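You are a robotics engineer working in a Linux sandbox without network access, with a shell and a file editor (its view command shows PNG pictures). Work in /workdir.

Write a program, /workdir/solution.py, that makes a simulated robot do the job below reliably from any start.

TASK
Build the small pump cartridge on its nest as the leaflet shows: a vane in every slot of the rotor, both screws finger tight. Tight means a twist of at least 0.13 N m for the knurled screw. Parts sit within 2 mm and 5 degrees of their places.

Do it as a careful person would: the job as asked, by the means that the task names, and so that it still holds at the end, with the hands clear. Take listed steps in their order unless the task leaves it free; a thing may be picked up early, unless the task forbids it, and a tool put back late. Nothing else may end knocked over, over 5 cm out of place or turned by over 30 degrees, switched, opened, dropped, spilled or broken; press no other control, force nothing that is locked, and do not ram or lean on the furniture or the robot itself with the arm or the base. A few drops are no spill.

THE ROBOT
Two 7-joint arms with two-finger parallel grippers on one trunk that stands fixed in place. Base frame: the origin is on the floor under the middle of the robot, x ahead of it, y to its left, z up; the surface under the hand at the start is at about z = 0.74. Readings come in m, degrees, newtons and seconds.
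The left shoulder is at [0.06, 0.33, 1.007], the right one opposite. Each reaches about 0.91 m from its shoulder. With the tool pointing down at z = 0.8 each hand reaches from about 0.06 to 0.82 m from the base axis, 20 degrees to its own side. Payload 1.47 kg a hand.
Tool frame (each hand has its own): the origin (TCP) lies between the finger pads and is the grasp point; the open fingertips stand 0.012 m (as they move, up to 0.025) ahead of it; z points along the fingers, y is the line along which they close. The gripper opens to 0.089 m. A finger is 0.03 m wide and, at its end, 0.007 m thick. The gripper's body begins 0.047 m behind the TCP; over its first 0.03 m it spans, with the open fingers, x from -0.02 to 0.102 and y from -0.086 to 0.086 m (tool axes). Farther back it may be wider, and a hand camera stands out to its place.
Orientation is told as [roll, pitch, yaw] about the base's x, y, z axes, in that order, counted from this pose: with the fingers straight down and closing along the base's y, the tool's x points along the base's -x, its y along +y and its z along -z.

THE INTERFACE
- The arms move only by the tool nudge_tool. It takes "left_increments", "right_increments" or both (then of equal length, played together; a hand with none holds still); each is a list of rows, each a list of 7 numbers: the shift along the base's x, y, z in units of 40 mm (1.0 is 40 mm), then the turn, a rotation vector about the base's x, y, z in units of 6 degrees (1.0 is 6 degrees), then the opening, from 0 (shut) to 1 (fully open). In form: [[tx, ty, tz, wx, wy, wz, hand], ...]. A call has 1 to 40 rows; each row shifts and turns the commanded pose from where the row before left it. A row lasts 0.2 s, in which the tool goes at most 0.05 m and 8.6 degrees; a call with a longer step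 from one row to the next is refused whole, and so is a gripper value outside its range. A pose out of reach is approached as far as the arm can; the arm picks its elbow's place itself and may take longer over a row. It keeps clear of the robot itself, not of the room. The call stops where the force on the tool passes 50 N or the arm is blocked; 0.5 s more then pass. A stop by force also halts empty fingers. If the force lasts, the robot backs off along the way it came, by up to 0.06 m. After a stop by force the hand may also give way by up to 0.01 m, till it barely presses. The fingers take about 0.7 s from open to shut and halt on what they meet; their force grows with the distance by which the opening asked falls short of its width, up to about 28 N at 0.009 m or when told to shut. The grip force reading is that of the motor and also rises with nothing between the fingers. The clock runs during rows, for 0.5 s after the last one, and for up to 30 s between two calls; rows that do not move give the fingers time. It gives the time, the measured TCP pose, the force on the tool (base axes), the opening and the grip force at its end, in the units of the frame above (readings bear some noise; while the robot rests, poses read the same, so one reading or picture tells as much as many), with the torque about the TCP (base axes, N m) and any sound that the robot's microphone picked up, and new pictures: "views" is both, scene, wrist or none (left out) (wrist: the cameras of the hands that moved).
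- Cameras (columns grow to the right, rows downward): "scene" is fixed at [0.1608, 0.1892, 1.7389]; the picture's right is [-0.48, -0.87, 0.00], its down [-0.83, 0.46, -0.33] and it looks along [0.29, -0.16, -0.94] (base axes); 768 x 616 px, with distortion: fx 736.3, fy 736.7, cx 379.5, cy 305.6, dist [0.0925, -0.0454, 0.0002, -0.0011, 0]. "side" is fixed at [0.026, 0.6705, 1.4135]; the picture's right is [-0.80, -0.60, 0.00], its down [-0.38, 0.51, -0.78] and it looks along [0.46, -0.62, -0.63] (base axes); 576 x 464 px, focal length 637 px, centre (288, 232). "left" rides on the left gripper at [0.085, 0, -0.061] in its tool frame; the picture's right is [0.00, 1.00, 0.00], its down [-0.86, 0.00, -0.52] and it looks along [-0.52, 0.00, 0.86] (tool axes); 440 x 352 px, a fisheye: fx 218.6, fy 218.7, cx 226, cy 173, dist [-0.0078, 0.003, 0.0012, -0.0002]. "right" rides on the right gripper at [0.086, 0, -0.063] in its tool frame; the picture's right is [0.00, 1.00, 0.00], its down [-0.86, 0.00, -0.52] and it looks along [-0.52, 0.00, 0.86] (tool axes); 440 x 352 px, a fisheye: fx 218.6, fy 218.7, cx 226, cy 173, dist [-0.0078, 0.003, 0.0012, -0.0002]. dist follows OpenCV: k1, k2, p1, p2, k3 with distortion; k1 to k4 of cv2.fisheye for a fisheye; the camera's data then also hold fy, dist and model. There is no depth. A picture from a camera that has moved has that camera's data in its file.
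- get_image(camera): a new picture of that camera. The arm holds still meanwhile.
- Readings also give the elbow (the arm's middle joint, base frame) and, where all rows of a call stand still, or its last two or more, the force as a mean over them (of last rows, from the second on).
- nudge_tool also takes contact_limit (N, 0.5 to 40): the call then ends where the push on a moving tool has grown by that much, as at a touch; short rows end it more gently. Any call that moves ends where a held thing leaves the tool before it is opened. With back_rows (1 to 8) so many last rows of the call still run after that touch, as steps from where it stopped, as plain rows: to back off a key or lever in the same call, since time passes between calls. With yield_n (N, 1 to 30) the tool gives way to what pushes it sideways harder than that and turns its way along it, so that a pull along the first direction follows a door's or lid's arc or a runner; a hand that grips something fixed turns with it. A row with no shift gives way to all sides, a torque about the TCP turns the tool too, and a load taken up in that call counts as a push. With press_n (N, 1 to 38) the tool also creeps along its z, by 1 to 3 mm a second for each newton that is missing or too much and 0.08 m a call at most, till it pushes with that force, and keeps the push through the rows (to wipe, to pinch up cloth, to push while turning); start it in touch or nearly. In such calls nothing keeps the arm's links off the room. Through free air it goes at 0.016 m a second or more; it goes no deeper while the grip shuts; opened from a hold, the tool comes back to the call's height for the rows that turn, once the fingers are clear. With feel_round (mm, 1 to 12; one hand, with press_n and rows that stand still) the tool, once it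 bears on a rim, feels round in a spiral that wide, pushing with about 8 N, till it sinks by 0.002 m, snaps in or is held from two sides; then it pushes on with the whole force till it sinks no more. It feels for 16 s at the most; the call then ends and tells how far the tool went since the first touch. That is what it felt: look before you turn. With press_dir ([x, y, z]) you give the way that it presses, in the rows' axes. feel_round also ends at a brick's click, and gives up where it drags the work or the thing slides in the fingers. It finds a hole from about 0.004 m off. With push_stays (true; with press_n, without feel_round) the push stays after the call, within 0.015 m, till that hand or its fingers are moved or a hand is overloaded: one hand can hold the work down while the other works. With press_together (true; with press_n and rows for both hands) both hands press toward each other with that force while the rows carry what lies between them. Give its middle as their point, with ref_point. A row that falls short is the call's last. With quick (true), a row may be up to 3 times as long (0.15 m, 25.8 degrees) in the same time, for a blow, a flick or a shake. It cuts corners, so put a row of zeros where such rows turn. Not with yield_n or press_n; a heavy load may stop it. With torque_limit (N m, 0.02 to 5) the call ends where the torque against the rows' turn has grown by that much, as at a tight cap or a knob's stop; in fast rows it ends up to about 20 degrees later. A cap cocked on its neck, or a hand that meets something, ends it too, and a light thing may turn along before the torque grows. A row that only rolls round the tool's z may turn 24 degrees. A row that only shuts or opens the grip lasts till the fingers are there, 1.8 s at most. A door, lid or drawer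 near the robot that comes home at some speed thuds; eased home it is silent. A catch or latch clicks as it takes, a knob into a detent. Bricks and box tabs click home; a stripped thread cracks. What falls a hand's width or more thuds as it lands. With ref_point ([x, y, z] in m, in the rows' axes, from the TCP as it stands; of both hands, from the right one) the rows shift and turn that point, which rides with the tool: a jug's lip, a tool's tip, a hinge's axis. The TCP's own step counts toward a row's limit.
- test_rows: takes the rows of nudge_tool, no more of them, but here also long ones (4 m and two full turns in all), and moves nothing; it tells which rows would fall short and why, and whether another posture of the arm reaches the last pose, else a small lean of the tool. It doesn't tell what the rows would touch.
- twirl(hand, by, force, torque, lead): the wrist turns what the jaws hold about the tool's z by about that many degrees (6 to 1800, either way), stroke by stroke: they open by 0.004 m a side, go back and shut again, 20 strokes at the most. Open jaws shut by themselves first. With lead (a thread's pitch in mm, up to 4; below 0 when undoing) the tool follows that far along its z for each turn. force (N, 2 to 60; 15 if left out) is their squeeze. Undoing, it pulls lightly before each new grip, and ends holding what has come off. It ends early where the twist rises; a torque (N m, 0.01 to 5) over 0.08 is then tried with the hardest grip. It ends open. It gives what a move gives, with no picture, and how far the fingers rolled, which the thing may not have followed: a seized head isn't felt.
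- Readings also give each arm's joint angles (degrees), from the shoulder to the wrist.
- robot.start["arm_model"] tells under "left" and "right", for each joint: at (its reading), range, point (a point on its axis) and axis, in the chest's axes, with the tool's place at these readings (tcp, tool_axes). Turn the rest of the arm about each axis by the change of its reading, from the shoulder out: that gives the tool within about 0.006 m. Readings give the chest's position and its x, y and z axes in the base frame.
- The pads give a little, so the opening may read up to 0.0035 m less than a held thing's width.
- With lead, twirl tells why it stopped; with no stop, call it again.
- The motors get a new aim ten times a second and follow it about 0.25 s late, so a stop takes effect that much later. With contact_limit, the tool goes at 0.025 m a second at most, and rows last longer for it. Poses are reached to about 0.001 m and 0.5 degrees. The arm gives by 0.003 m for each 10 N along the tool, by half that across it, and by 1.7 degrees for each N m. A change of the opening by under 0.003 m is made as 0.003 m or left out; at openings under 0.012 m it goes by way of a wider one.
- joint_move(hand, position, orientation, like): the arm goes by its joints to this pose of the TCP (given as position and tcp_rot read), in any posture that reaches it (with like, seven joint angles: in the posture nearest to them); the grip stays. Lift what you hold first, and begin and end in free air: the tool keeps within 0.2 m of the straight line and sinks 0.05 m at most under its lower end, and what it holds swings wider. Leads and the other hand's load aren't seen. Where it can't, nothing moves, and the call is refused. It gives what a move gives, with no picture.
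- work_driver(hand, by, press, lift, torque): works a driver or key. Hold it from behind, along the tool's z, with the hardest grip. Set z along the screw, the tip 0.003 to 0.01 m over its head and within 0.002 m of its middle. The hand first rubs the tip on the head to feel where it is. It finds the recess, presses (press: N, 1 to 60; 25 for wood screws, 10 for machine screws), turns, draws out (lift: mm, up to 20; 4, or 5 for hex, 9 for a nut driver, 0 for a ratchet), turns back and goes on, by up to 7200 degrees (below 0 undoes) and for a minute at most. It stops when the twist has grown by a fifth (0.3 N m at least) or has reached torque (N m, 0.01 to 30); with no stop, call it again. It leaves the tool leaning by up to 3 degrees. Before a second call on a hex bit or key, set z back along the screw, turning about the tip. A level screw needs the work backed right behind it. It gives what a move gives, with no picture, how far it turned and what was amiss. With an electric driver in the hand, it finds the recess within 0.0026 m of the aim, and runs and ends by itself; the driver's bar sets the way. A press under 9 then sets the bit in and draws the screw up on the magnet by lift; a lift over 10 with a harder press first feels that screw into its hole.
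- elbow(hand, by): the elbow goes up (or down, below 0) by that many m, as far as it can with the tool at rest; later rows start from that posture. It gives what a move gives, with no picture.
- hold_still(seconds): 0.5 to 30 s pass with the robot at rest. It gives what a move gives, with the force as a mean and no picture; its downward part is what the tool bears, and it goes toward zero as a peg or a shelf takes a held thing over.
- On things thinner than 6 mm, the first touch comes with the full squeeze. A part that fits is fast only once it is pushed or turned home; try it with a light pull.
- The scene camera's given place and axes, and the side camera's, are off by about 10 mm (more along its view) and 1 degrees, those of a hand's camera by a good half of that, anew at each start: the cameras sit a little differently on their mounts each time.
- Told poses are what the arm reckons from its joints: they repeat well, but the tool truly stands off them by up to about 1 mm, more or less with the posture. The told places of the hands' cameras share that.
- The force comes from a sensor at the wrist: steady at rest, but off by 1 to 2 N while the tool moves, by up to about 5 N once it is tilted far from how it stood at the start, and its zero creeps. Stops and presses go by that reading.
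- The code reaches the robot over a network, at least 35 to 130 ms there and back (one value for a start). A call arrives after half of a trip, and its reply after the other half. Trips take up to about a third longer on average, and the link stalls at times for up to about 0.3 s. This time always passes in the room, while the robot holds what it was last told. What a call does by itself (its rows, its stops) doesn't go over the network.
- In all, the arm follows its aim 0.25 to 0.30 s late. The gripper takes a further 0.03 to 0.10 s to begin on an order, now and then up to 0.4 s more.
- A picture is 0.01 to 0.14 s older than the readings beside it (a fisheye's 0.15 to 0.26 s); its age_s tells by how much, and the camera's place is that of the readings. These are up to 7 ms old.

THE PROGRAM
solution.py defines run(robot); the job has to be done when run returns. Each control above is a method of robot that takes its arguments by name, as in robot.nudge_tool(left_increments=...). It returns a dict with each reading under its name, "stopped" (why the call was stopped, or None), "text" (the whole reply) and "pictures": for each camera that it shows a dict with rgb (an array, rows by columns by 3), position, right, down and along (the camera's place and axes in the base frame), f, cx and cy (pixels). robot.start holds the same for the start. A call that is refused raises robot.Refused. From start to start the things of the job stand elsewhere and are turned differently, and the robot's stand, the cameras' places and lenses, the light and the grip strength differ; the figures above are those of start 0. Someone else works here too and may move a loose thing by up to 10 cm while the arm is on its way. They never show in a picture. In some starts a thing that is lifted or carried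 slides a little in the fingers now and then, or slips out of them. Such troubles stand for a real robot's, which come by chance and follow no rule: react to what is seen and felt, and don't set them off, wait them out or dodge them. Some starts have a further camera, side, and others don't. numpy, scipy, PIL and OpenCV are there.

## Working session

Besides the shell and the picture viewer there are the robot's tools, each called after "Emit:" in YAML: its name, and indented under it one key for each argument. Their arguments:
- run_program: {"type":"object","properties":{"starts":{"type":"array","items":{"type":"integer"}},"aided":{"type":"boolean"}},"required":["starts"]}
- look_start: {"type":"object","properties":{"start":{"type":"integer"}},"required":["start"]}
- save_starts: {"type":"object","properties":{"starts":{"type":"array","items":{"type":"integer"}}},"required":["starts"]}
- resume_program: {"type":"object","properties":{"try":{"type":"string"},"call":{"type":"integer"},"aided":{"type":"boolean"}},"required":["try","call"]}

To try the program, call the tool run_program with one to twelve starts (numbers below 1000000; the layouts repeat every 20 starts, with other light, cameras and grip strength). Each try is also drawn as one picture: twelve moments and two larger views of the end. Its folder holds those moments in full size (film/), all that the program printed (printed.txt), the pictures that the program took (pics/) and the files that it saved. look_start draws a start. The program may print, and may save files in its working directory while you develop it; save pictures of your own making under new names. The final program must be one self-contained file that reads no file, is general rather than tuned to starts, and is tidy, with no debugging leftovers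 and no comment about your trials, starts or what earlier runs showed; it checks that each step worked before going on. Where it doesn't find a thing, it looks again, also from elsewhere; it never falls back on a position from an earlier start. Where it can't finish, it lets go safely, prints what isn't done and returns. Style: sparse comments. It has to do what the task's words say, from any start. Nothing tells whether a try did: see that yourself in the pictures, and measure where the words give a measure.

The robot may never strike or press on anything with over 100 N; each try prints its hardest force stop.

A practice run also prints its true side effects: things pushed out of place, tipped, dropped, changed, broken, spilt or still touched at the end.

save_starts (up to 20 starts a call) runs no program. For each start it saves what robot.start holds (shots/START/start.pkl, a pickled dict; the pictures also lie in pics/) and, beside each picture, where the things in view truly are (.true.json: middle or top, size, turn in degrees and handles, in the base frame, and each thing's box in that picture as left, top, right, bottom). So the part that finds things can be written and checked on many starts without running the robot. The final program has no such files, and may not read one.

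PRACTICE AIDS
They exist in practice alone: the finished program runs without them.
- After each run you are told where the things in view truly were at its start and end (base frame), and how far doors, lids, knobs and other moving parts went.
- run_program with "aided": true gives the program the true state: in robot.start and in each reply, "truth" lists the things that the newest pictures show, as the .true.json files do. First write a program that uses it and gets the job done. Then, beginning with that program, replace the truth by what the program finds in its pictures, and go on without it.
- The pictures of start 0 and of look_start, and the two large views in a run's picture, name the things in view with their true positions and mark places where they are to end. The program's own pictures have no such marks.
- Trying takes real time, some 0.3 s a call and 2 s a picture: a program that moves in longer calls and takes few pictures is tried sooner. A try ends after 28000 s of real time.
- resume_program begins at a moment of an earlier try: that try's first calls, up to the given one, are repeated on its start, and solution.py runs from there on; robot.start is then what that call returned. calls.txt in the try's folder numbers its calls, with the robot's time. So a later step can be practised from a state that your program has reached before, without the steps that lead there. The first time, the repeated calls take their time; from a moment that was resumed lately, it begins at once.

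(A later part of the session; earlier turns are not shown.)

View /workdir/v/a.png

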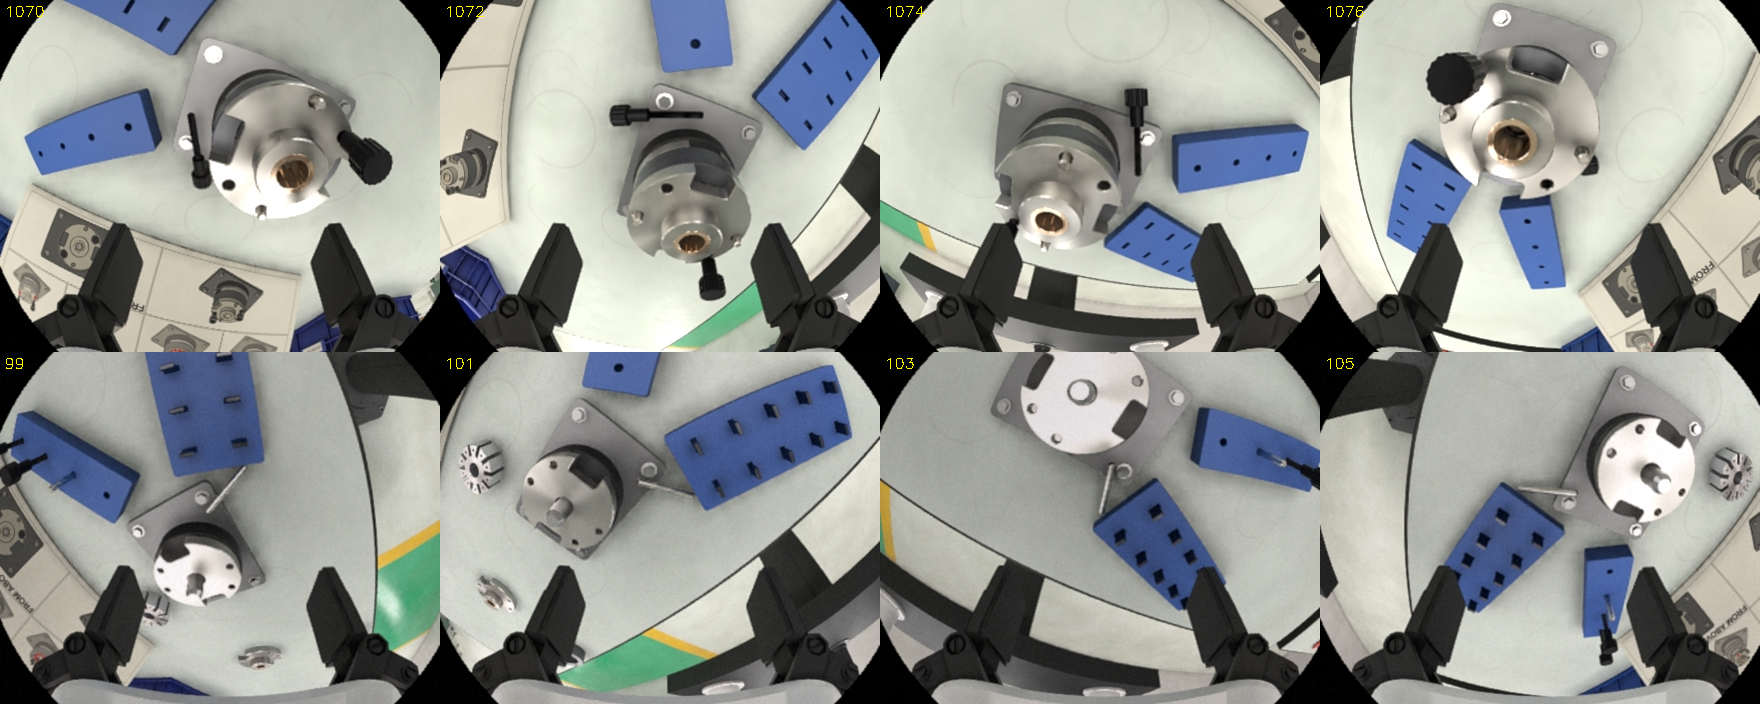

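```bash
cd /workdir; ls; wc -l src/*.py; cat src/a_shapes.py
```

```text
dev
pics
runs
shots
solution.py
src
src_009
src_014
src_018
src_022
start0
v
  200 src/a_shapes.py
  284 src/b_vision.py
  220 src/c_arm.py
  191 src/d_things.py
  790 src/e_cell.py
   42 src/f_run.py
 1727 total
"""Builds the small pump cartridge on its nest. Lengths are in mm, angles in degrees."""
import collections
import functools
import itertools
import math

import cv2
import numpy as np
from scipy.optimize import least_squares
from scipy.spatial.transform import Rotation

TABLE = 740.0
UP = np.array([0.0, 0.0, 1.0])


# ---------------------------------------------------------------- frames

def turn(vector):
    return Rotation.from_rotvec(np.asarray(vector, float), degrees=True).as_matrix()


def frame(position=(0, 0, 0), rotation=np.eye(3)):
    pose = np.eye(4)
    pose[:3, :3], pose[:3, 3] = rotation, position
    return pose


def flat(x=0.0, y=0.0, z=0.0, yaw=0.0):
    return frame((x, y, z), turn((0, 0, yaw)))


def twist(six):
    return frame(six[:3], turn(six[3:6]))


def untwist(pose):
    return np.r_[pose[:3, 3], Rotation.from_matrix(pose[:3, :3]).as_rotvec(degrees=True)]


def inverse(pose):
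    return frame(-pose[:3, :3].T @ pose[:3, 3], pose[:3, :3].T)


def apply(pose, points):
    return np.asarray(points, float) @ pose[:3, :3].T + pose[:3, 3]


def shifted(pose, by):
    return frame(pose[:3, 3] + by, pose[:3, :3])


def bearing(vector):
    return math.degrees(math.atan2(vector[1], vector[0]))


def yaw_of(pose):
    return bearing(pose[:3, 0])


def lean_of(pose):
    return math.degrees(math.acos(np.clip(pose[2, 2], -1, 1)))


def polar(radius, angle):
    return np.array([radius * math.cos(math.radians(angle)), radius * math.sin(math.radians(angle)), 0.0])


def wrap(angle, period=360.0):
    return (angle + period / 2) % period - period / 2


def apart(a, b):
    return float(np.hypot(*(a[:2, 3] - b[:2, 3])))


# ---------------------------------------------------------------- the parts, as edges (point, tangent)

def arc(radius, z, count, centre=(0, 0), span=(0, 360), minor=None):
    a = np.radians(span[0] + (span[1] - span[0]) * (np.arange(count) + 0.5) / count)
    minor = minor or radius
    along = np.stack([-radius * np.sin(a), minor * np.cos(a), 0 * a], 1)
    points = np.stack([centre[0] + radius * np.cos(a), centre[1] + minor * np.sin(a), z + 0 * a], 1)
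    return np.hstack([points, along / np.linalg.norm(along, axis=1, keepdims=True)])


def line(a, b, count):
    a, b = np.array(a, float), np.array(b, float)
    steps = (np.arange(count)[:, None] + 0.5) / count
    return np.hstack([a + steps * (b - a), np.tile((b - a) / np.linalg.norm(b - a), (count, 1))])


def moved(pose, edges):
    return np.hstack([apply(pose, edges[:, :3]), edges[:, 3:] @ pose[:3, :3].T])


def around(count, *edges):
    return np.vstack([moved(flat(yaw=360 * k / count), np.vstack(edges)) for k in range(count)])


def rectangle(a, b, z, counts, corner):
    return around(2, line((a - corner, b, z), (corner - a, b, z), counts[0]),
                  line((a, corner - b, z), (a, b - corner, z), counts[1]))


def brim(edges, cap):
    """Edges between a wall, which faces to their right, and a top (cap 1) or a bottom (cap -1)."""
    return np.hstack([edges, np.cross(edges[:, 3:], UP), np.tile(cap * UP, (len(edges), 1))])


def brims(edges, foot, top):
    return [brim(moved(flat(z=z), edges), cap) for z, cap in ((foot, -1), (top, 1))]


def corner_post(x, y, foot, top, count):
    return np.hstack([line((x, y, foot), (x, y, top), count), np.tile([np.sign(x), 0, 0, 0, np.sign(y), 0], (count, 1))])


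class Shape:
    """Edges on top; creases (edges with the normals of both faces), which count where they are outline; upright
    cylinders (x, y, radius, foot, top) whose flanks show; and such cylinders that hide what is behind them."""

    def __init__(self, edges, period, creases=(), flanks=(), solids=()):
        self.edges, self.creases = np.vstack([np.zeros((0, 6)), *edges]), np.vstack([np.zeros((0, 12)), *creases])
        self.period, self.flanks, self.solids = period, list(flanks), list(solids)
        self.points = np.vstack([self.edges[:, :3], self.creases[:, :3]])
        self.radius, self.middle = np.hypot(*self.points[:, :2].T).max(), UP * self.points[:, 2].max() / 2

    def seen_from(self, eye):
        facing = np.einsum("nij,nj->ni", self.creases[:, 6:].reshape(-1, 2, 3), eye - self.creases[:, :3]) > 0
        edges = [self.edges[self.edges[:, 2] < eye[2]], self.creases[facing[:, 0] != facing[:, 1], :6]]
        for x, y, radius, foot, top in self.flanks:
            distance = max(np.hypot(eye[0] - x, eye[1] - y), radius + 1e-3)
            for sign in (-1, 1):
                at = polar(radius, bearing(eye - (x, y, 0)) + sign * math.degrees(math.acos(radius / distance)))
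                edges.append(line(at + (x, y, foot), at + (x, y, top), max(2, int((top - foot) / 2))))
        edges = np.vstack(edges)
        return edges[~hidden(edges[:, :3], eye, self.solids)]

    def beyond(self, edges):
        """Where the long sides of a slender part would run on past its ends; no edge should be there."""
        half = self.middle[2]
        sides = edges[(np.abs(edges[:, 5]) > 0.5) & (self.radius < half)]
        sides = np.vstack([moved(flat(z=z), sides) for z in (-2 * half - 4, 2 * half + 4)])
        return sides[np.abs(sides[:, 2] - half) < half + 22]


def hidden(points, eye, solids):
    result = np.zeros(len(points), bool)
    ray = eye - points
    rise = np.where(np.abs(ray[:, 2]) < 1e-6, 1e-6, ray[:, 2])
    for x, y, radius, foot, top in solids:
        ends = np.sort([(foot - points[:, 2]) / rise, (top - 0.3 - points[:, 2]) / rise], axis=0)
        offset = points[:, :2] - (x, y)
        nearest = -(offset * ray[:, :2]).sum(1) / np.maximum((ray[:, :2] ** 2).sum(1), 1e-9)
        at = np.clip(nearest, np.maximum(ends[0], 0), ends[1])
        result |= (ends[1] > 0) & (np.hypot(*(offset + at[:, None] * ray[:, :2]).T) < radius - 0.2)
    return result


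RIM, HOLE_CIRCLE = 41.5, 35.3
DOWEL_ANGLES, SCREW_ANGLES = (90, 270), (45, 225)


def holes(z, radius):
    return around(2, *[arc(radius, z, 12, polar(HOLE_CIRCLE, a)) for a in (45, 90)])


def notched_rim(z):
    return around(2, arc(RIM, z, 36, span=(21, 159)), line((29.5, 13.4, z), (38, 13.4, z), 4),
                  line((28.1, -11, z), (28.1, 11, z), 8), line((38, -13.4, z), (29.5, -13.4, z), 4))


NEST = Shape([rectangle(69.7, 49.8, 8.1, (28, 20), 7), arc(43.7, 27.5, 70), arc(5.2, 63.4, 12),
              around(2, arc(23.2, 27.5, 10, span=(-42, 42)), line((11, 18.3, 27.5), (-11, 18.3, 27.5), 8))],
             180, flanks=[(0, 0, 43.7, 10, 26)], solids=[(0, 0, 43.7, 8, 27.5), (0, 0, 7.5, 27.5, 61)])
PLATE = Shape([notched_rim(21.1), holes(21.1, 3.4), arc(8.6, 21.1, 20)], 180)
RING = Shape([arc(RIM, 24, 80), moved(flat(yaw=135), arc(30.8, 24, 56, minor=27.7)), holes(24, 3.3)],
             180, [brim(arc(RIM, 0.3, 70), -1)], flanks=[(0, 0, RIM, 2, 22)])
ROTOR = Shape([arc(8.05, 24, 20),
               around(10, arc(26.4, 24, 4, span=(8, 28)), line((17, 2.35, 24), (25.5, 2.35, 24), 4),
                      line((25.5, -2.35, 24), (17, -2.35, 24), 4), line((15.25, -1, 24), (15.25, 1, 24), 2))], 36)
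COVER = Shape([notched_rim(12.1), holes(12.1, 3.4), arc(8.07, 26.1, 20), arc(18.9, 26.1, 32)],
              180, solids=[(0, 0, 19.0, 12, 26.1)])

VANE = Shape([rectangle(5.2, 1.7, 23.8, (8, 3), 0.5)], 180)
DOWEL = Shape([arc(2.4, 53, 12)], 1, flanks=[(0, 0, 3, 20, 52)])
SCREW = Shape([arc(9.0, 70.7, 24)], 1, flanks=[(0, 0, 9.2, 54, 69), (0, 0, 5.75, 39, 52), (0, 0, 2.9, 19, 37)],
              solids=[(0, 0, 9.0, 53, 70), (0, 0, 5.6, 38, 53)])
LOOSE_VANE = Shape([], 180, brims(rectangle(5.35, 1.85, 0, (6, 2), 0.5), 0.15, 23.85)
                   + [corner_post(x, y, 1, 23, 11) for x in (-5.35, 5.35) for y in (-1.85, 1.85)])
LOOSE_DOWEL = Shape([], 1, brims(arc(2.0, 0, 10), 0.4, 52.6), [(0, 0, 2.7, 1, 52)])
LOOSE_SCREW = Shape([], 1, [brim(arc(8.8, 70.4, 24), 1), brim(arc(2.6, 0.2, 10), -1)],
                    [(0, 0, 8.8, 54, 69), (0, 0, 5.3, 39, 52), (0, 0, 2.7, 1, 37)],
                    [(0, 0, 8.7, 53, 70), (0, 0, 5.2, 38, 53), (0, 0, 2.6, 0, 38)])

VANE_POCKETS = [flat(x, y, 5) for x in (-20, 20) for y in (-68, -34, 0, 34, 68)]
DOWEL_POCKETS = [flat(x, 0, 5) for x in (-60, -20)]
SCREW_POCKETS = [flat(x, 0, 5) for x in (20, 60)]
VANE_TRAY = Shape([], 180, brims(rectangle(37.85, 87.8, 0, (20, 34), 4), 1, 12.8))
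PIN_TRAY = Shape([], 180, brims(rectangle(77.85, 24.9, 0, (32, 16), 4), 1, 22.4))
```

```bash
cd /workdir; cat src/b_vision.py
```

```text
# ---------------------------------------------------------------- pictures

class View:
    def __init__(self, picture, pose=None):
        u, _, vt = np.linalg.svd(np.column_stack([picture[k] for k in ("right", "down", "along")]))
        self.told = frame(1000 * np.asarray(picture["position"], float), u @ vt)
        self.pose = self.told if pose is None else pose
        self.focal = np.array([picture["f"], picture.get("fy", picture["f"])], float)
        self.centre = np.array([picture["cx"], picture["cy"]], float)
        self.lens = np.r_[np.asarray(picture.get("dist", []), float), np.zeros(5)]
        self.fisheye = picture.get("model") == "fisheye"
        rgb = np.asarray(picture["rgb"], np.float32)
        self.rgb = rgb * (160 / max(np.percentile(rgb, 70), 20)).astype(np.float32)
        self.usable = np.zeros(rgb.shape[:2], np.uint8)
        self.usable[4:-4, 4:-4] = 1
        self.posts = None
        if self.fisheye:
            rows, columns = np.indices(rgb.shape[:2])
            self.usable[np.hypot(columns - self.centre[0], rows - self.centre[1]) > self.focal[0]] = 0

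    def pixels(self, local):
        k = self.lens
        if self.fisheye:
            r = np.hypot(local[..., 0], local[..., 1]) + 1e-9
            t = np.arctan2(r, local[..., 2])
            t2 = t * t
            scale = t * (1 + t2 * (k[0] + t2 * (k[1] + t2 * (k[2] + t2 * k[3])))) / r
            return local[..., :2] * scale[..., None] * self.focal + self.centre
        x, y = (np.clip(local[..., i] / np.maximum(local[..., 2], 1), -1, 1) for i in (0, 1))
        r2 = x * x + y * y
        scale = 1 + r2 * (k[0] + r2 * (k[1] + r2 * k[4]))
        return self.centre + self.focal * np.stack([x * scale + 2 * k[2] * x * y + k[3] * (r2 + 2 * x * x),
                                                    y * scale + k[2] * (r2 + 2 * y * y) + 2 * k[3] * x * y], -1)

    def project(self, points):
        return self.pixels(apply(inverse(self.pose), points))

    def index(self, pixels):
        index = np.clip(np.round(pixels), 0, np.array(self.usable.shape[::-1]) - 1).astype(int)
        return index[..., 1], index[..., 0]

    def shows(self, pixels):
        return self.usable[self.index(pixels)] > 0

    def edges(self, shape, pose):
        """The edges of a shape that show, for its pose in the camera's frame; posts hide what is behind them."""
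        edges = shape.seen_from(inverse(pose)[:3, 3])
        edges = edges[self.shows(self.pixels(apply(pose, edges[:, :3])))]
        if self.posts is None or not len(edges):
            return edges
        points = apply(self.pose @ pose, edges[:, :3])
        ray = (self.pose[:3, 3] - points) / (self.pose[2, 3] - points[:, 2:])
        beside, above = gaps((points + np.arange(2.5, 90, 4)[:, None, None] * ray).reshape(-1, 3), self.posts)
        return edges[~((beside < 0) & (above < 0)).any(1).reshape(-1, len(edges)).any(0)]

    def strokes(self, edges):
        """For edges in the camera's frame: their pixels and directions."""
        at = self.pixels(edges[:, :3])
        along = self.pixels(edges[:, :3] + 0.05 * edges[:, 3:]) - at
        return at, along / (np.linalg.norm(along, axis=1, keepdims=True) + 1e-12)

    def field(self):
        return edge_field(self.rgb, self.usable, 0.8)

    def sample(self, pixels, method=cv2.INTER_LINEAR):
        pixels = pixels.astype(np.float32)
        return cv2.remap(self.rgb, pixels[..., 0], pixels[..., 1], method, borderMode=cv2.BORDER_REPLICATE)

    def mask(self, points, margin=2):
        hull = cv2.convexHull(np.round(self.project(points)).astype(np.int32))
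        cv2.fillConvexPoly(self.usable, hull, 0)
        cv2.polylines(self.usable, [hull], True, 0, 2 * margin + 1)

    def discount(self, shape, pose):
        """Leaves out the edges of a known thing, so that they are not taken for another's."""
        edges = moved(pose, self.edges(shape, inverse(self.pose) @ pose))
        ends = self.project(edges[:, None, :3] + np.array([[-2.0], [2.0]]) * edges[:, None, 3:])
        cv2.polylines(self.usable, np.round(16 * ends).astype(np.int32), False, 0, 2, shift=4)

    def plan(self, centre, z, half, step):
        """The picture laid on a level plane: columns run along x, rows along y."""
        x, y = np.meshgrid(*[centre[i] + step * np.arange(-half[i], half[i] + 1) for i in (0, 1)])
        pixels = self.project(np.stack([x, y, z + 0 * x], -1))
        return self.sample(pixels), self.shows(pixels)


def edge_field(picture, valid, spread=0.0, soft=4.0):
    """Edge directions as doubled angles, so that it does not matter which side is the brighter."""
    picture = cv2.GaussianBlur(picture, (0, 0), 0.8)
    gx, gy = (cv2.Sobel(picture, cv2.CV_32F, *order) / 8 for order in ((1, 0), (0, 1)))
    field = np.dstack([(gx * gx - gy * gy).mean(2), 2 * (gx * gy).mean(2)])
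    if spread:
        field = cv2.GaussianBlur(field, (0, 0), spread)
    return field * (valid / (np.linalg.norm(field, axis=2) + soft * soft))[..., None].astype(np.float32)


def stamp(edges, half, step):
    kernel = np.zeros((2 * half + 1, 2 * half + 1, 2), np.float32)
    angle = 2 * np.arctan2(edges[:, 4], edges[:, 3])
    value = -np.stack([np.cos(angle), np.sin(angle)], 1)
    at = edges[:, :2] / step + half
    low = np.floor(at).astype(int)
    for corner in itertools.product((0, 1), repeat=2):
        share = np.abs(1 - np.array(corner) - (at - low)).prod(1, keepdims=True)
        np.add.at(kernel, (low[:, 1] + corner[1], low[:, 0] + corner[0]), value * share)
    return kernel


def peaks(best, best_yaw, centre, step, z, gap, count):
    found = []
    for _ in range(count):
        row, column = np.unravel_index(best.argmax(), best.shape)
        x, y = np.array(centre[:2]) + step * (np.array([column, row]) - np.array(best.shape[::-1]) // 2)
        found.append((float(best[row, column]), flat(x, y, z, best_yaw[row, column])))
        cv2.circle(best, (int(column), int(row)), int(gap / step), -1.0, -1)
    return found


def search(view, shape, centre, reach, step, z=TABLE, yaws=None, count=1):
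    """The best level poses of a shape within reach of a centre, each with its score."""
    half = int(shape.radius / step) + 2
    window = np.ceil(np.broadcast_to(reach, 2) / step).astype(int)
    if yaws is None:
        yaws = np.linspace(0, shape.period, int(math.radians(shape.period) * shape.radius / step / 2) + 1, False)
    layers = [(edge_field(*view.plan(centre, z + height, window + half, step)),
               shape.edges[np.abs(shape.edges[:, 2] - height) < 1e-6])
              for height in np.unique(shape.edges[:, 2].round(6))]
    scores = np.array([sum(cv2.matchTemplate(field, stamp(moved(flat(yaw=yaw), edges), half, step), cv2.TM_CCORR)
                           for field, edges in layers) for yaw in yaws]) / len(shape.edges)
    return peaks(scores.max(0), np.asarray(yaws)[scores.argmax(0)], centre, step, z, 0.6 * shape.radius, count)


def search_blue(view, sides, height, centre, reach, step=2.5, count=2):
    """The best poses of a blue block that stands free on the bench."""
    margin = 10.0
    half = int((np.hypot(*sides) + 1.5 * margin) / step) + 1
    window = np.ceil(np.broadcast_to(reach, 2) / step).astype(int)
    picture, valid = view.plan(centre, TABLE + 0.7 * height, window + half, step)
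    blueness = (picture[..., 2] - picture[..., 0]) / (picture[..., 2] + picture[..., 0] + 20)
    blue = (np.clip((blueness - np.median(blueness[valid]) - 0.08) / 0.1, 0, 1) * valid).astype(np.float32)
    x, y = step * (np.indices((2 * half + 1,) * 2)[::-1] - half)
    yaws, scores = np.arange(0, 180, 3.0), []
    for yaw in yaws:
        c, s = polar(1, yaw)[:2]
        outside = np.maximum(np.abs(c * x + s * y) - sides[0], np.abs(c * y - s * x) - sides[1])
        inner, border = outside < 0, (outside > 2) & (outside < margin)
        kernel = inner / inner.sum() - border / border.sum()
        scores.append(cv2.matchTemplate(blue, kernel.astype(np.float32), cv2.TM_CCORR))
    scores = np.array(scores)
    return peaks(scores.max(0), yaws[scores.argmax(0)], centre, step, TABLE, 60, count)


def trace(view, edges, radius):
    """For edges in the camera's frame: the nearest edge in the picture, its normal and a weight."""
    at, along = view.strokes(edges)
    normal = np.stack([along[:, 1], -along[:, 0]], 1)
    steps = np.arange(-radius - 1, radius + 1.01, 0.25)
    across = at[:, None] + steps[None, :, None] * normal[:, None]
    profile = sum(view.sample(across + k * along[:, None], cv2.INTER_CUBIC) for k in (-0.8, 0, 0.8)) / 3
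    slope = np.sqrt(((profile[:, 4:] - profile[:, :-4]) ** 2).mean(2))
    steps = steps[2:-2]
    crest = np.zeros(slope.shape, bool)
    crest[:, 1:-1] = (slope[:, 1:-1] >= slope[:, 2:]) & (slope[:, 1:-1] >= slope[:, :-2])
    merit = crest * np.sqrt(slope) * np.exp(-0.5 * (steps / (0.9 * radius)) ** 2)
    rows, best = np.arange(len(at)), np.clip(merit.argmax(1), 1, len(steps) - 2)
    before, peak, after = (slope[rows, best + k] for k in (-1, 0, 1))
    offset = steps[best] + 0.25 * np.clip(0.5 * (before - after) / (before - 2 * peak + after - 1e-9), -1, 1)
    weight = crest[rows, best] * np.clip((peak - 3) / 12, 0, 1)
    return at + offset[:, None] * normal, normal, weight


def refine(sights, spread, radii, start=None):
    """Fits parameters (zero expected, within spread) so that shapes meet the edges in pictures.

    A sight is (view, shape, function from the parameters to the shape's pose in the camera's frame).
    Returns the parameters and the share of the visible edges that were met."""
    spread = np.asarray(spread, float)
    x = np.zeros(len(spread)) if start is None else np.array(start, float)
    share = 0.0
    for radius in radii:
        jacobians, misses, weights = [], [], []
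        for view, shape, locate in sights:
            pose = locate(x)
            edges = view.edges(shape, pose)
            if len(edges) < 3:
                continue
            target, normal, weight = trace(view, moved(pose, edges), radius)
            miss = [((view.pixels(apply(p, edges[:, :3])) - target) * normal).sum(1)
                    for p in [pose] + [locate(x + 1e-3 * unit) for unit in np.eye(len(x))]]
            jacobians.append((np.array(miss[1:]) - miss[0]).T / 1e-3)
            misses.append(miss[0])
            weights.append(weight)
        if not misses:
            return x, 0.0
        jacobian, miss, weight = np.vstack(jacobians), np.concatenate(misses), np.concatenate(weights)
        change = np.zeros(len(x))
        for _ in range(6):
            trust = weight / (1 + ((miss + jacobian @ change) / (0.3 * radius)) ** 2)
            change = -np.linalg.solve(jacobian.T @ (jacobian * trust[:, None]) + np.diag(spread ** -2.0),
                                      jacobian.T @ (trust * miss) + x / spread ** 2)
        x = x + change
        share = float(np.mean((np.abs(miss + jacobian @ change) < 0.7) & (weight > 0.15)))
    return x, share


def fit(views, shape, guess, spread, radii=(4, 3, 2, 1.5, 1.5)):
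    """The pose of one shape near a guess; spread is (x, y, z, roll, pitch, yaw) in the shape's frame."""
    sights = [(view, shape, lambda x, local=inverse(view.pose) @ guess: local @ twist(x)) for view in views]
    x, share = refine(sights, spread, radii)
    return guess @ twist(x), share


def fit_loose(views, shape, guess, spread, radii=(3, 2, 1.5, 1.5)):
    """The pose of a shape in any attitude, and how well it is borne out; spread is in the base's axes."""
    middle = frame(apply(guess, shape.middle))

    def pose(x):
        return middle @ twist(x) @ inverse(middle) @ guess

    x, share = refine([(view, shape, lambda x, eye=inverse(view.pose): eye @ pose(x)) for view in views], spread, radii)
    return pose(x), math.sqrt(share * max(evidence(views, shape, pose(x)), 0))


def evidence(views, shape, pose):
    """How well the pictures' edges run along those of a shape, on all its sides: 1 at best, about 0 by chance."""
    total, count = np.zeros(6), np.zeros(6)
    for view in views:
        local = inverse(view.pose) @ pose
        own = view.edges(shape, local)
        edges = np.vstack([own, shape.beyond(own)])
        at, along = view.strokes(moved(local, edges))
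        field = view.field[view.index(at)]
        agreement = field[:, 0] * (along[:, 1] ** 2 - along[:, 0] ** 2) - 2 * field[:, 1] * along.prod(1)
        left = np.cross(edges[:, :3], inverse(local)[:3, 3])[:, 2] > 0
        side = np.where(np.abs(edges[:, 5]) > 0.5, 2 + left, edges[:, 2] > shape.middle[2])
        side[len(own):] += 2
        total += np.bincount(side, agreement, 6)
        count += np.bincount(side, minlength=6)
    mean, sides = total[:4].sum() / (count[:4].sum() + 0.4 * len(shape.points)), total / (count + 3)
    if len(shape.edges):
        return mean
    return (mean + sides[:4][count[:4] > 3].min(initial=mean)) / 2 - 0.6 * max(sides[4:].min(), 0)


class Stack:
    """The edges that several views show on level planes round a place. Only true edges coincide."""

    def __init__(self, views, centre, reach, step):
        self.views, self.centre, self.step = views, np.asarray(centre[:2], float), step
        self.window, self.margin, self.layers = int(reach / step), int(60 / step), {}
        rows, columns = np.indices((2 * self.window + 1,) * 2) - self.window
        self.grid = np.stack([centre[0] + step * columns, centre[1] + step * rows, 0.0 * rows], -1)

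    def layer(self, z):
        if z not in self.layers:
            plans = [view.plan(self.centre, z, [self.window + self.margin] * 2, self.step) for view in self.views]
            seen = np.maximum(sum(valid.astype(np.float32) for _, valid in plans), len(plans) / 2)
            self.layers[z] = cv2.split(sum(edge_field(*plan) for plan in plans) / seen[..., None])
        return self.layers[z]

    def search(self, shape, rest, period, allowed, gap, count):
        """The best poses that differ from one pose by a shift along the bench and a turn about the vertical."""
        edges = np.vstack([shape.seen_from(apply(inverse(rest), polar(300, a) + UP * (TABLE + 700))) for a in (45, 225)])
        edges = np.unique(edges, axis=0)
        edges = np.vstack([np.c_[moved(rest, part), np.full(len(part), weight)]
                           for part, weight in ((edges, 1), (shape.beyond(edges), -0.7))])
        edges = edges[(np.abs(edges[:, 5]) < 0.75) & (edges[:, 2] > TABLE - 1)]
        edges = edges[::len(edges) // 80 + 1]
        rows, columns = (np.flatnonzero(allowed.any(axis)) for axis in (1, 0))
        box = np.s_[rows[0]:rows[-1] + 1, columns[0]:columns[-1] + 1]
        radius = np.hypot(*edges[:, :2].T).max()
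        yaws = np.linspace(0, period, int(math.radians(period) * radius / self.step / 1.5) + 1, False)
        scores = np.zeros((len(yaws), *allowed[box].shape), np.float32)
        for score, yaw in zip(scores, yaws):
            for (x, y, z, u, v, _), weight in zip(moved(flat(yaw=yaw), edges[:, :6]), edges[:, 6]):
                row, column = (self.margin + round(value / self.step) for value in (y, x))
                for field, factor in zip(self.layer(2 * round(z / 2)), (v * v - u * u, -2 * u * v)):
                    cv2.scaleAdd(field[row:, column:][box], weight * factor, score, score)
        best, best_yaw = np.full(allowed.shape, -1e3, np.float32), np.zeros(allowed.shape)
        best[box], best_yaw[box] = np.where(allowed[box], scores.max(0), -1e3), yaws[scores.argmax(0)]
        return [pose @ rest for score, pose in peaks(best, best_yaw, self.centre, self.step, 0, gap, count) if score > 0]
```

```bash
cd /workdir; cat src/c_arm.py
```

```text
# ---------------------------------------------------------------- the arms
# A hand's frame has its origin at the TCP, z up the fingers, y along the closing line, the camera at -x.

OPEN = 88.8
REACH = 648.5
HIGH = TABLE + 190
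BODY = [((-106, -60), (-22, 22), (44, 70)), ((-60, 24), (-48, 48), (47, 80)), ((24, 60), (-20, 20), (79, 130))]


class Trouble(Exception):
    pass


class Lost(Trouble):
    """The part is not where it was thought to be."""


class Stuck(Trouble):
    """Nothing more can be done with the part for now."""


class Cramped(Stuck):
    """There is no room for the fingers at the part."""


def fingertip(width):
    """How far the fingertips stand below the TCP."""
    return float(np.interp(width, (0, 9, 22, 44, 66, 78, 89), (24.3, 24.8, 24.8, 23.3, 19.5, 16.2, 12.0)))


def block(x, y, z, counts=(2, 2, 2)):
    return np.array(list(itertools.product(*[np.linspace(*span, n) for span, n in zip((x, y, z), counts)])))


def hand_boxes(width, tip=None):
    tip, half = -(tip or fingertip(width)), width / 2
    return [((-x, x), (s * half, s * (half + y)), z) for s in (-1, 1)
            for x, y, z in ((15, 7, (tip, tip + 20)), (16, 13, (tip + 17, tip + 45)), (18, 43, (tip + 38, 50)))]


def hand_points(width, opening):
    """The underside and the back of a hand that shuts from an opening to a width."""
    boxes = hand_boxes(width)[::3] + hand_boxes(opening) + BODY
    points = [line((15, y, -22), (19, y, 44), 10)[:, :3] for y in (-opening / 2 - 7, opening / 2 + 7)]
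    points += [arc(45, z, 7, span=(-90, 90))[:, :3] for z in range(80, 300, 15)]
    for x, y, z in boxes:
        step = 3 if z[0] < 0 else 7
        points.append(block(x, y, z, [int(abs(b - a) / step) + 2 for a, b in (x, y)] + [1]))
    return np.vstack(points)


def split(pose):
    """A rotation as a lean (rotation vector) after a yaw."""
    axis = np.cross(UP, pose[:3, 2])
    lean = axis / (np.linalg.norm(axis) + 1e-12) * lean_of(pose)
    return lean, yaw_of(turn(-lean) @ pose[:3, :3])


class Arm:
    def __init__(self, robot, side):
        self.robot, self.side = robot, side
        self.sign = 1 if side == "left" else -1
        chest = 1000 * np.array(robot.start["chest position"])
        self.shoulder = chest + 1000 * np.array(robot.start["arm_model"][side]["point"][0])
        self.read(robot.start)
        self.mount = inverse(self.pose) @ View(robot.start["pictures"][side]).told
        self.opening = min(self.width, OPEN)
        self.aim, self.readings = self.pose, 1
        self.load, self.grasped, self.gape, self.nest = None, 0.0, OPEN, None

    def read(self, reply):
        def value(name):
            return np.array(reply[f"{self.side}_{name}"], float)
        self.pose = frame(1000 * value("position"), Rotation.from_euler("xyz", value("tcp_rot"), degrees=True).as_matrix())
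        self.force, self.torque = value("wrist_force"), value("wrist_torque")
        self.width, self.joints = 1000 * float(value("gripper_width")), value("joint angles")
        self.reply = reply
        return reply

    def heading(self, pose):
        return bearing(pose[:3, 3] - self.shoulder)

    def winding(self, pose):
        """The turn of the last joint from its stop, 0 to 360."""
        return (self.sign * (split(pose)[1] - self.heading(pose))) % 360

    def slack(self, pose):
        """How much farther the arm could stretch at this pose."""
        offset = apply(pose, (0, 0, 247)) - self.shoulder
        along = offset @ pose[:3, 2]
        return REACH - math.hypot(along, np.linalg.norm(offset - along * pose[:3, 2]) - 76)

    def reaches(self, pose, slack=12):
        outward = pose[:3, 2] @ polar(1, self.heading(pose))
        return self.slack(pose) > slack and 20 < self.winding(pose) < 335 and abs(outward) < 0.5

    def rows_to(self, goals, speed, spin=8.2):
        rows, pose = [], self.aim
        wound = self.joints[6] + 180 + wrap(self.winding(pose) - self.joints[6] - 180)
        for goal in goals:
            (lean, yaw), (goal_lean, goal_yaw) = split(pose), split(goal)
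            swing = self.sign * (self.winding(goal) - wound) + self.heading(goal) - self.heading(pose)
            if abs(wrap(goal_yaw - yaw)) < 10 and abs(swing) > 180 and abs(wrap(wound)) < 15:
                swing = wrap(goal_yaw - yaw)
            wound += self.sign * (swing - self.heading(goal) + self.heading(pose))
            shift = goal[:3, 3] - pose[:3, 3]
            length = max(np.linalg.norm(shift) / speed, math.hypot(swing, np.linalg.norm(goal_lean - lean)) / spin)
            sizes = np.ones(max(1, math.ceil(length)))
            if length > 1:
                sizes = np.r_[0.5, np.ones(math.ceil(length) - 1), 0.5]
            start, previous = pose[:3, 3], pose
            for part in np.cumsum(sizes) / sizes.sum():
                pose = frame(start + part * shift, turn(lean + part * (goal_lean - lean)) @ turn((0, 0, yaw + part * swing)))
                spun = Rotation.from_matrix(pose[:3, :3] @ previous[:3, :3].T).as_rotvec(degrees=True)
                rows.append([*(pose[:3, 3] - previous[:3, 3]) / 40, *spun / 6, self.opening / OPEN])
                previous = pose
        return rows

    def still(self, count):
        return [[0, 0, 0, 0, 0, 0, self.opening / OPEN]] * count

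    def send(self, rows, **options):
        """Plays rows and keeps track of the commanded pose, round which the joints' steps scatter the true one."""
        for first in range(0, len(rows), 40):
            part = np.array(rows[first:first + 40], float)
            self.read(self.robot.nudge_tool(**{f"{self.side}_increments": part.tolist()}, **options))
            stopped, path = self.reply["stopped"], [self.aim]
            for row in np.repeat(part / 10, 10, axis=0):
                path.append(frame(path[-1][:3, 3] + 40 * row[:3], turn(6 * row[3:6]) @ path[-1][:3, :3]))
            self.aim = min(path, key=lambda pose: sum(self.miss(pose))) if stopped else path[-1]
            distance, angle = self.miss(self.aim)
            if distance > 2.5 and "contact_limit" not in options or angle > 1.5 or "press_n" in options \
                    or "measured" in (stopped or ""):
                self.aim, self.readings = self.pose, 1
            elif np.abs(part[:, :6]).sum() > 0.05 and not options:
                self.readings = min(self.readings + 1, 5)
                self.aim = self.aim @ twist(untwist(inverse(self.aim) @ self.pose) / self.readings)
            if self.load and ("left the tool" in (stopped or "") or self.width < 0.6 * self.grasped):
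                raise Lost(f"the {self.load.name} slipped out of the fingers")
            if stopped:
                return stopped

    def go(self, *goals, speed=40, rest=0, **options):
        return self.send(self.rows_to(goals, speed) + self.still(rest), **options)

    def twisted(self):
        return abs(self.joints[0] + self.sign * self.heading(self.pose)) > 50

    def swing(self, goal):
        """Goes high over a goal by the joints, and arrives with the elbow up."""
        if self.aim[2, 3] < HIGH - 5:
            self.rise(HIGH - self.aim[2, 3], 25 if self.load else 40)
        goal = shifted(goal, UP * max(0, HIGH - goal[2, 3]))
        while self.slack(goal) < 10:
            goal = shifted(goal, -polar(5, self.heading(goal)))
        like = [-self.sign * self.heading(goal), 0, 0, 100, 0, 20, self.winding(goal) - 180]
        try:
            self.read(self.robot.joint_move(hand=self.side, position=(goal[:3, 3] / 1000).tolist(), like=like,
                                            orientation=Rotation.from_matrix(goal[:3, :3]).as_euler("xyz", True).tolist()))
            self.aim, self.readings = self.pose, 1
            log("swing", self.side, self.joints.round(), self.miss(goal)[0].round(1))
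        except self.robot.Refused as refusal:
            log("STOP refused", refusal)
            self.go(goal)

    def miss(self, goal):
        error = untwist(inverse(self.pose) @ goal)
        return np.linalg.norm(error[:3]), np.linalg.norm(error[3:])

    def settle(self, goal, tolerance=0.35):
        """Tries aims close to the goal until the hand stands over it."""
        nudge = np.zeros(3)
        for attempt in range(6):
            error = (goal[:3, 3] - self.pose[:3, 3]) * (1, 1, 0)
            if np.linalg.norm(error) < tolerance + 0.04 * attempt:
                break
            nudge = 0.6 * (nudge + error)
            self.go(shifted(goal, nudge + UP * 0.4 * (attempt % 3)), speed=10, rest=1)

    def rise(self, by, speed=8, rest=1):
        self.go(shifted(self.aim, UP * by), speed=speed, rest=rest)

    def push(self, goal, speed=2, limit=6):
        """Goes down to a goal, giving way sideways, until it is there or gets no farther."""
        rest, stalls = self.force, 0
        while stalls < 2:
            height = self.pose[2, 3]
            if not self.go(goal, speed=speed, contact_limit=limit):
                return True
            log("   push", (self.pose[:3, 3] - goal[:3, 3]), self.force - rest, self.torque)
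            goal = shifted(goal, 0.12 * (self.force - rest) * (1, 1, 0))
            stalls = stalls + 1 if height - self.pose[2, 3] < 0.6 else 0
            if self.pose[2, 3] - goal[2, 3] < 2.5:
                break
        return False

    def lower(self, height, speed=2, limit=6):
        return self.push(shifted(self.aim, UP * (height - self.aim[2, 3])), speed, limit)

    def feel(self, width):
        self.send(self.still(3), press_n=8, feel_round=width, press_dir=[0, 0, -1])

    def grip(self, opening, rest=1):
        self.opening = float(np.clip(opening, 0, OPEN))
        self.send(self.still(1 + rest))

    def twirl(self, by, torque):
        self.read(self.robot.twirl(hand=self.side, by=by, force=15, torque=torque, lead=math.copysign(1.0, by)))
        self.aim, self.readings, self.opening = self.pose, 1, self.width
        return self.reply["stopped"]

    def look(self):
        view = View(self.robot.get_image(camera=self.side)["pictures"][self.side], self.pose @ self.mount)
        view.hand = self.pose
        for box in hand_boxes(self.width):
            view.mask(apply(self.pose, block(*box)), 1)
        view.mask(apply(self.pose, block((-40, 40), (-50, 50), (46, 55), (2, 5, 2))))
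        return view
```

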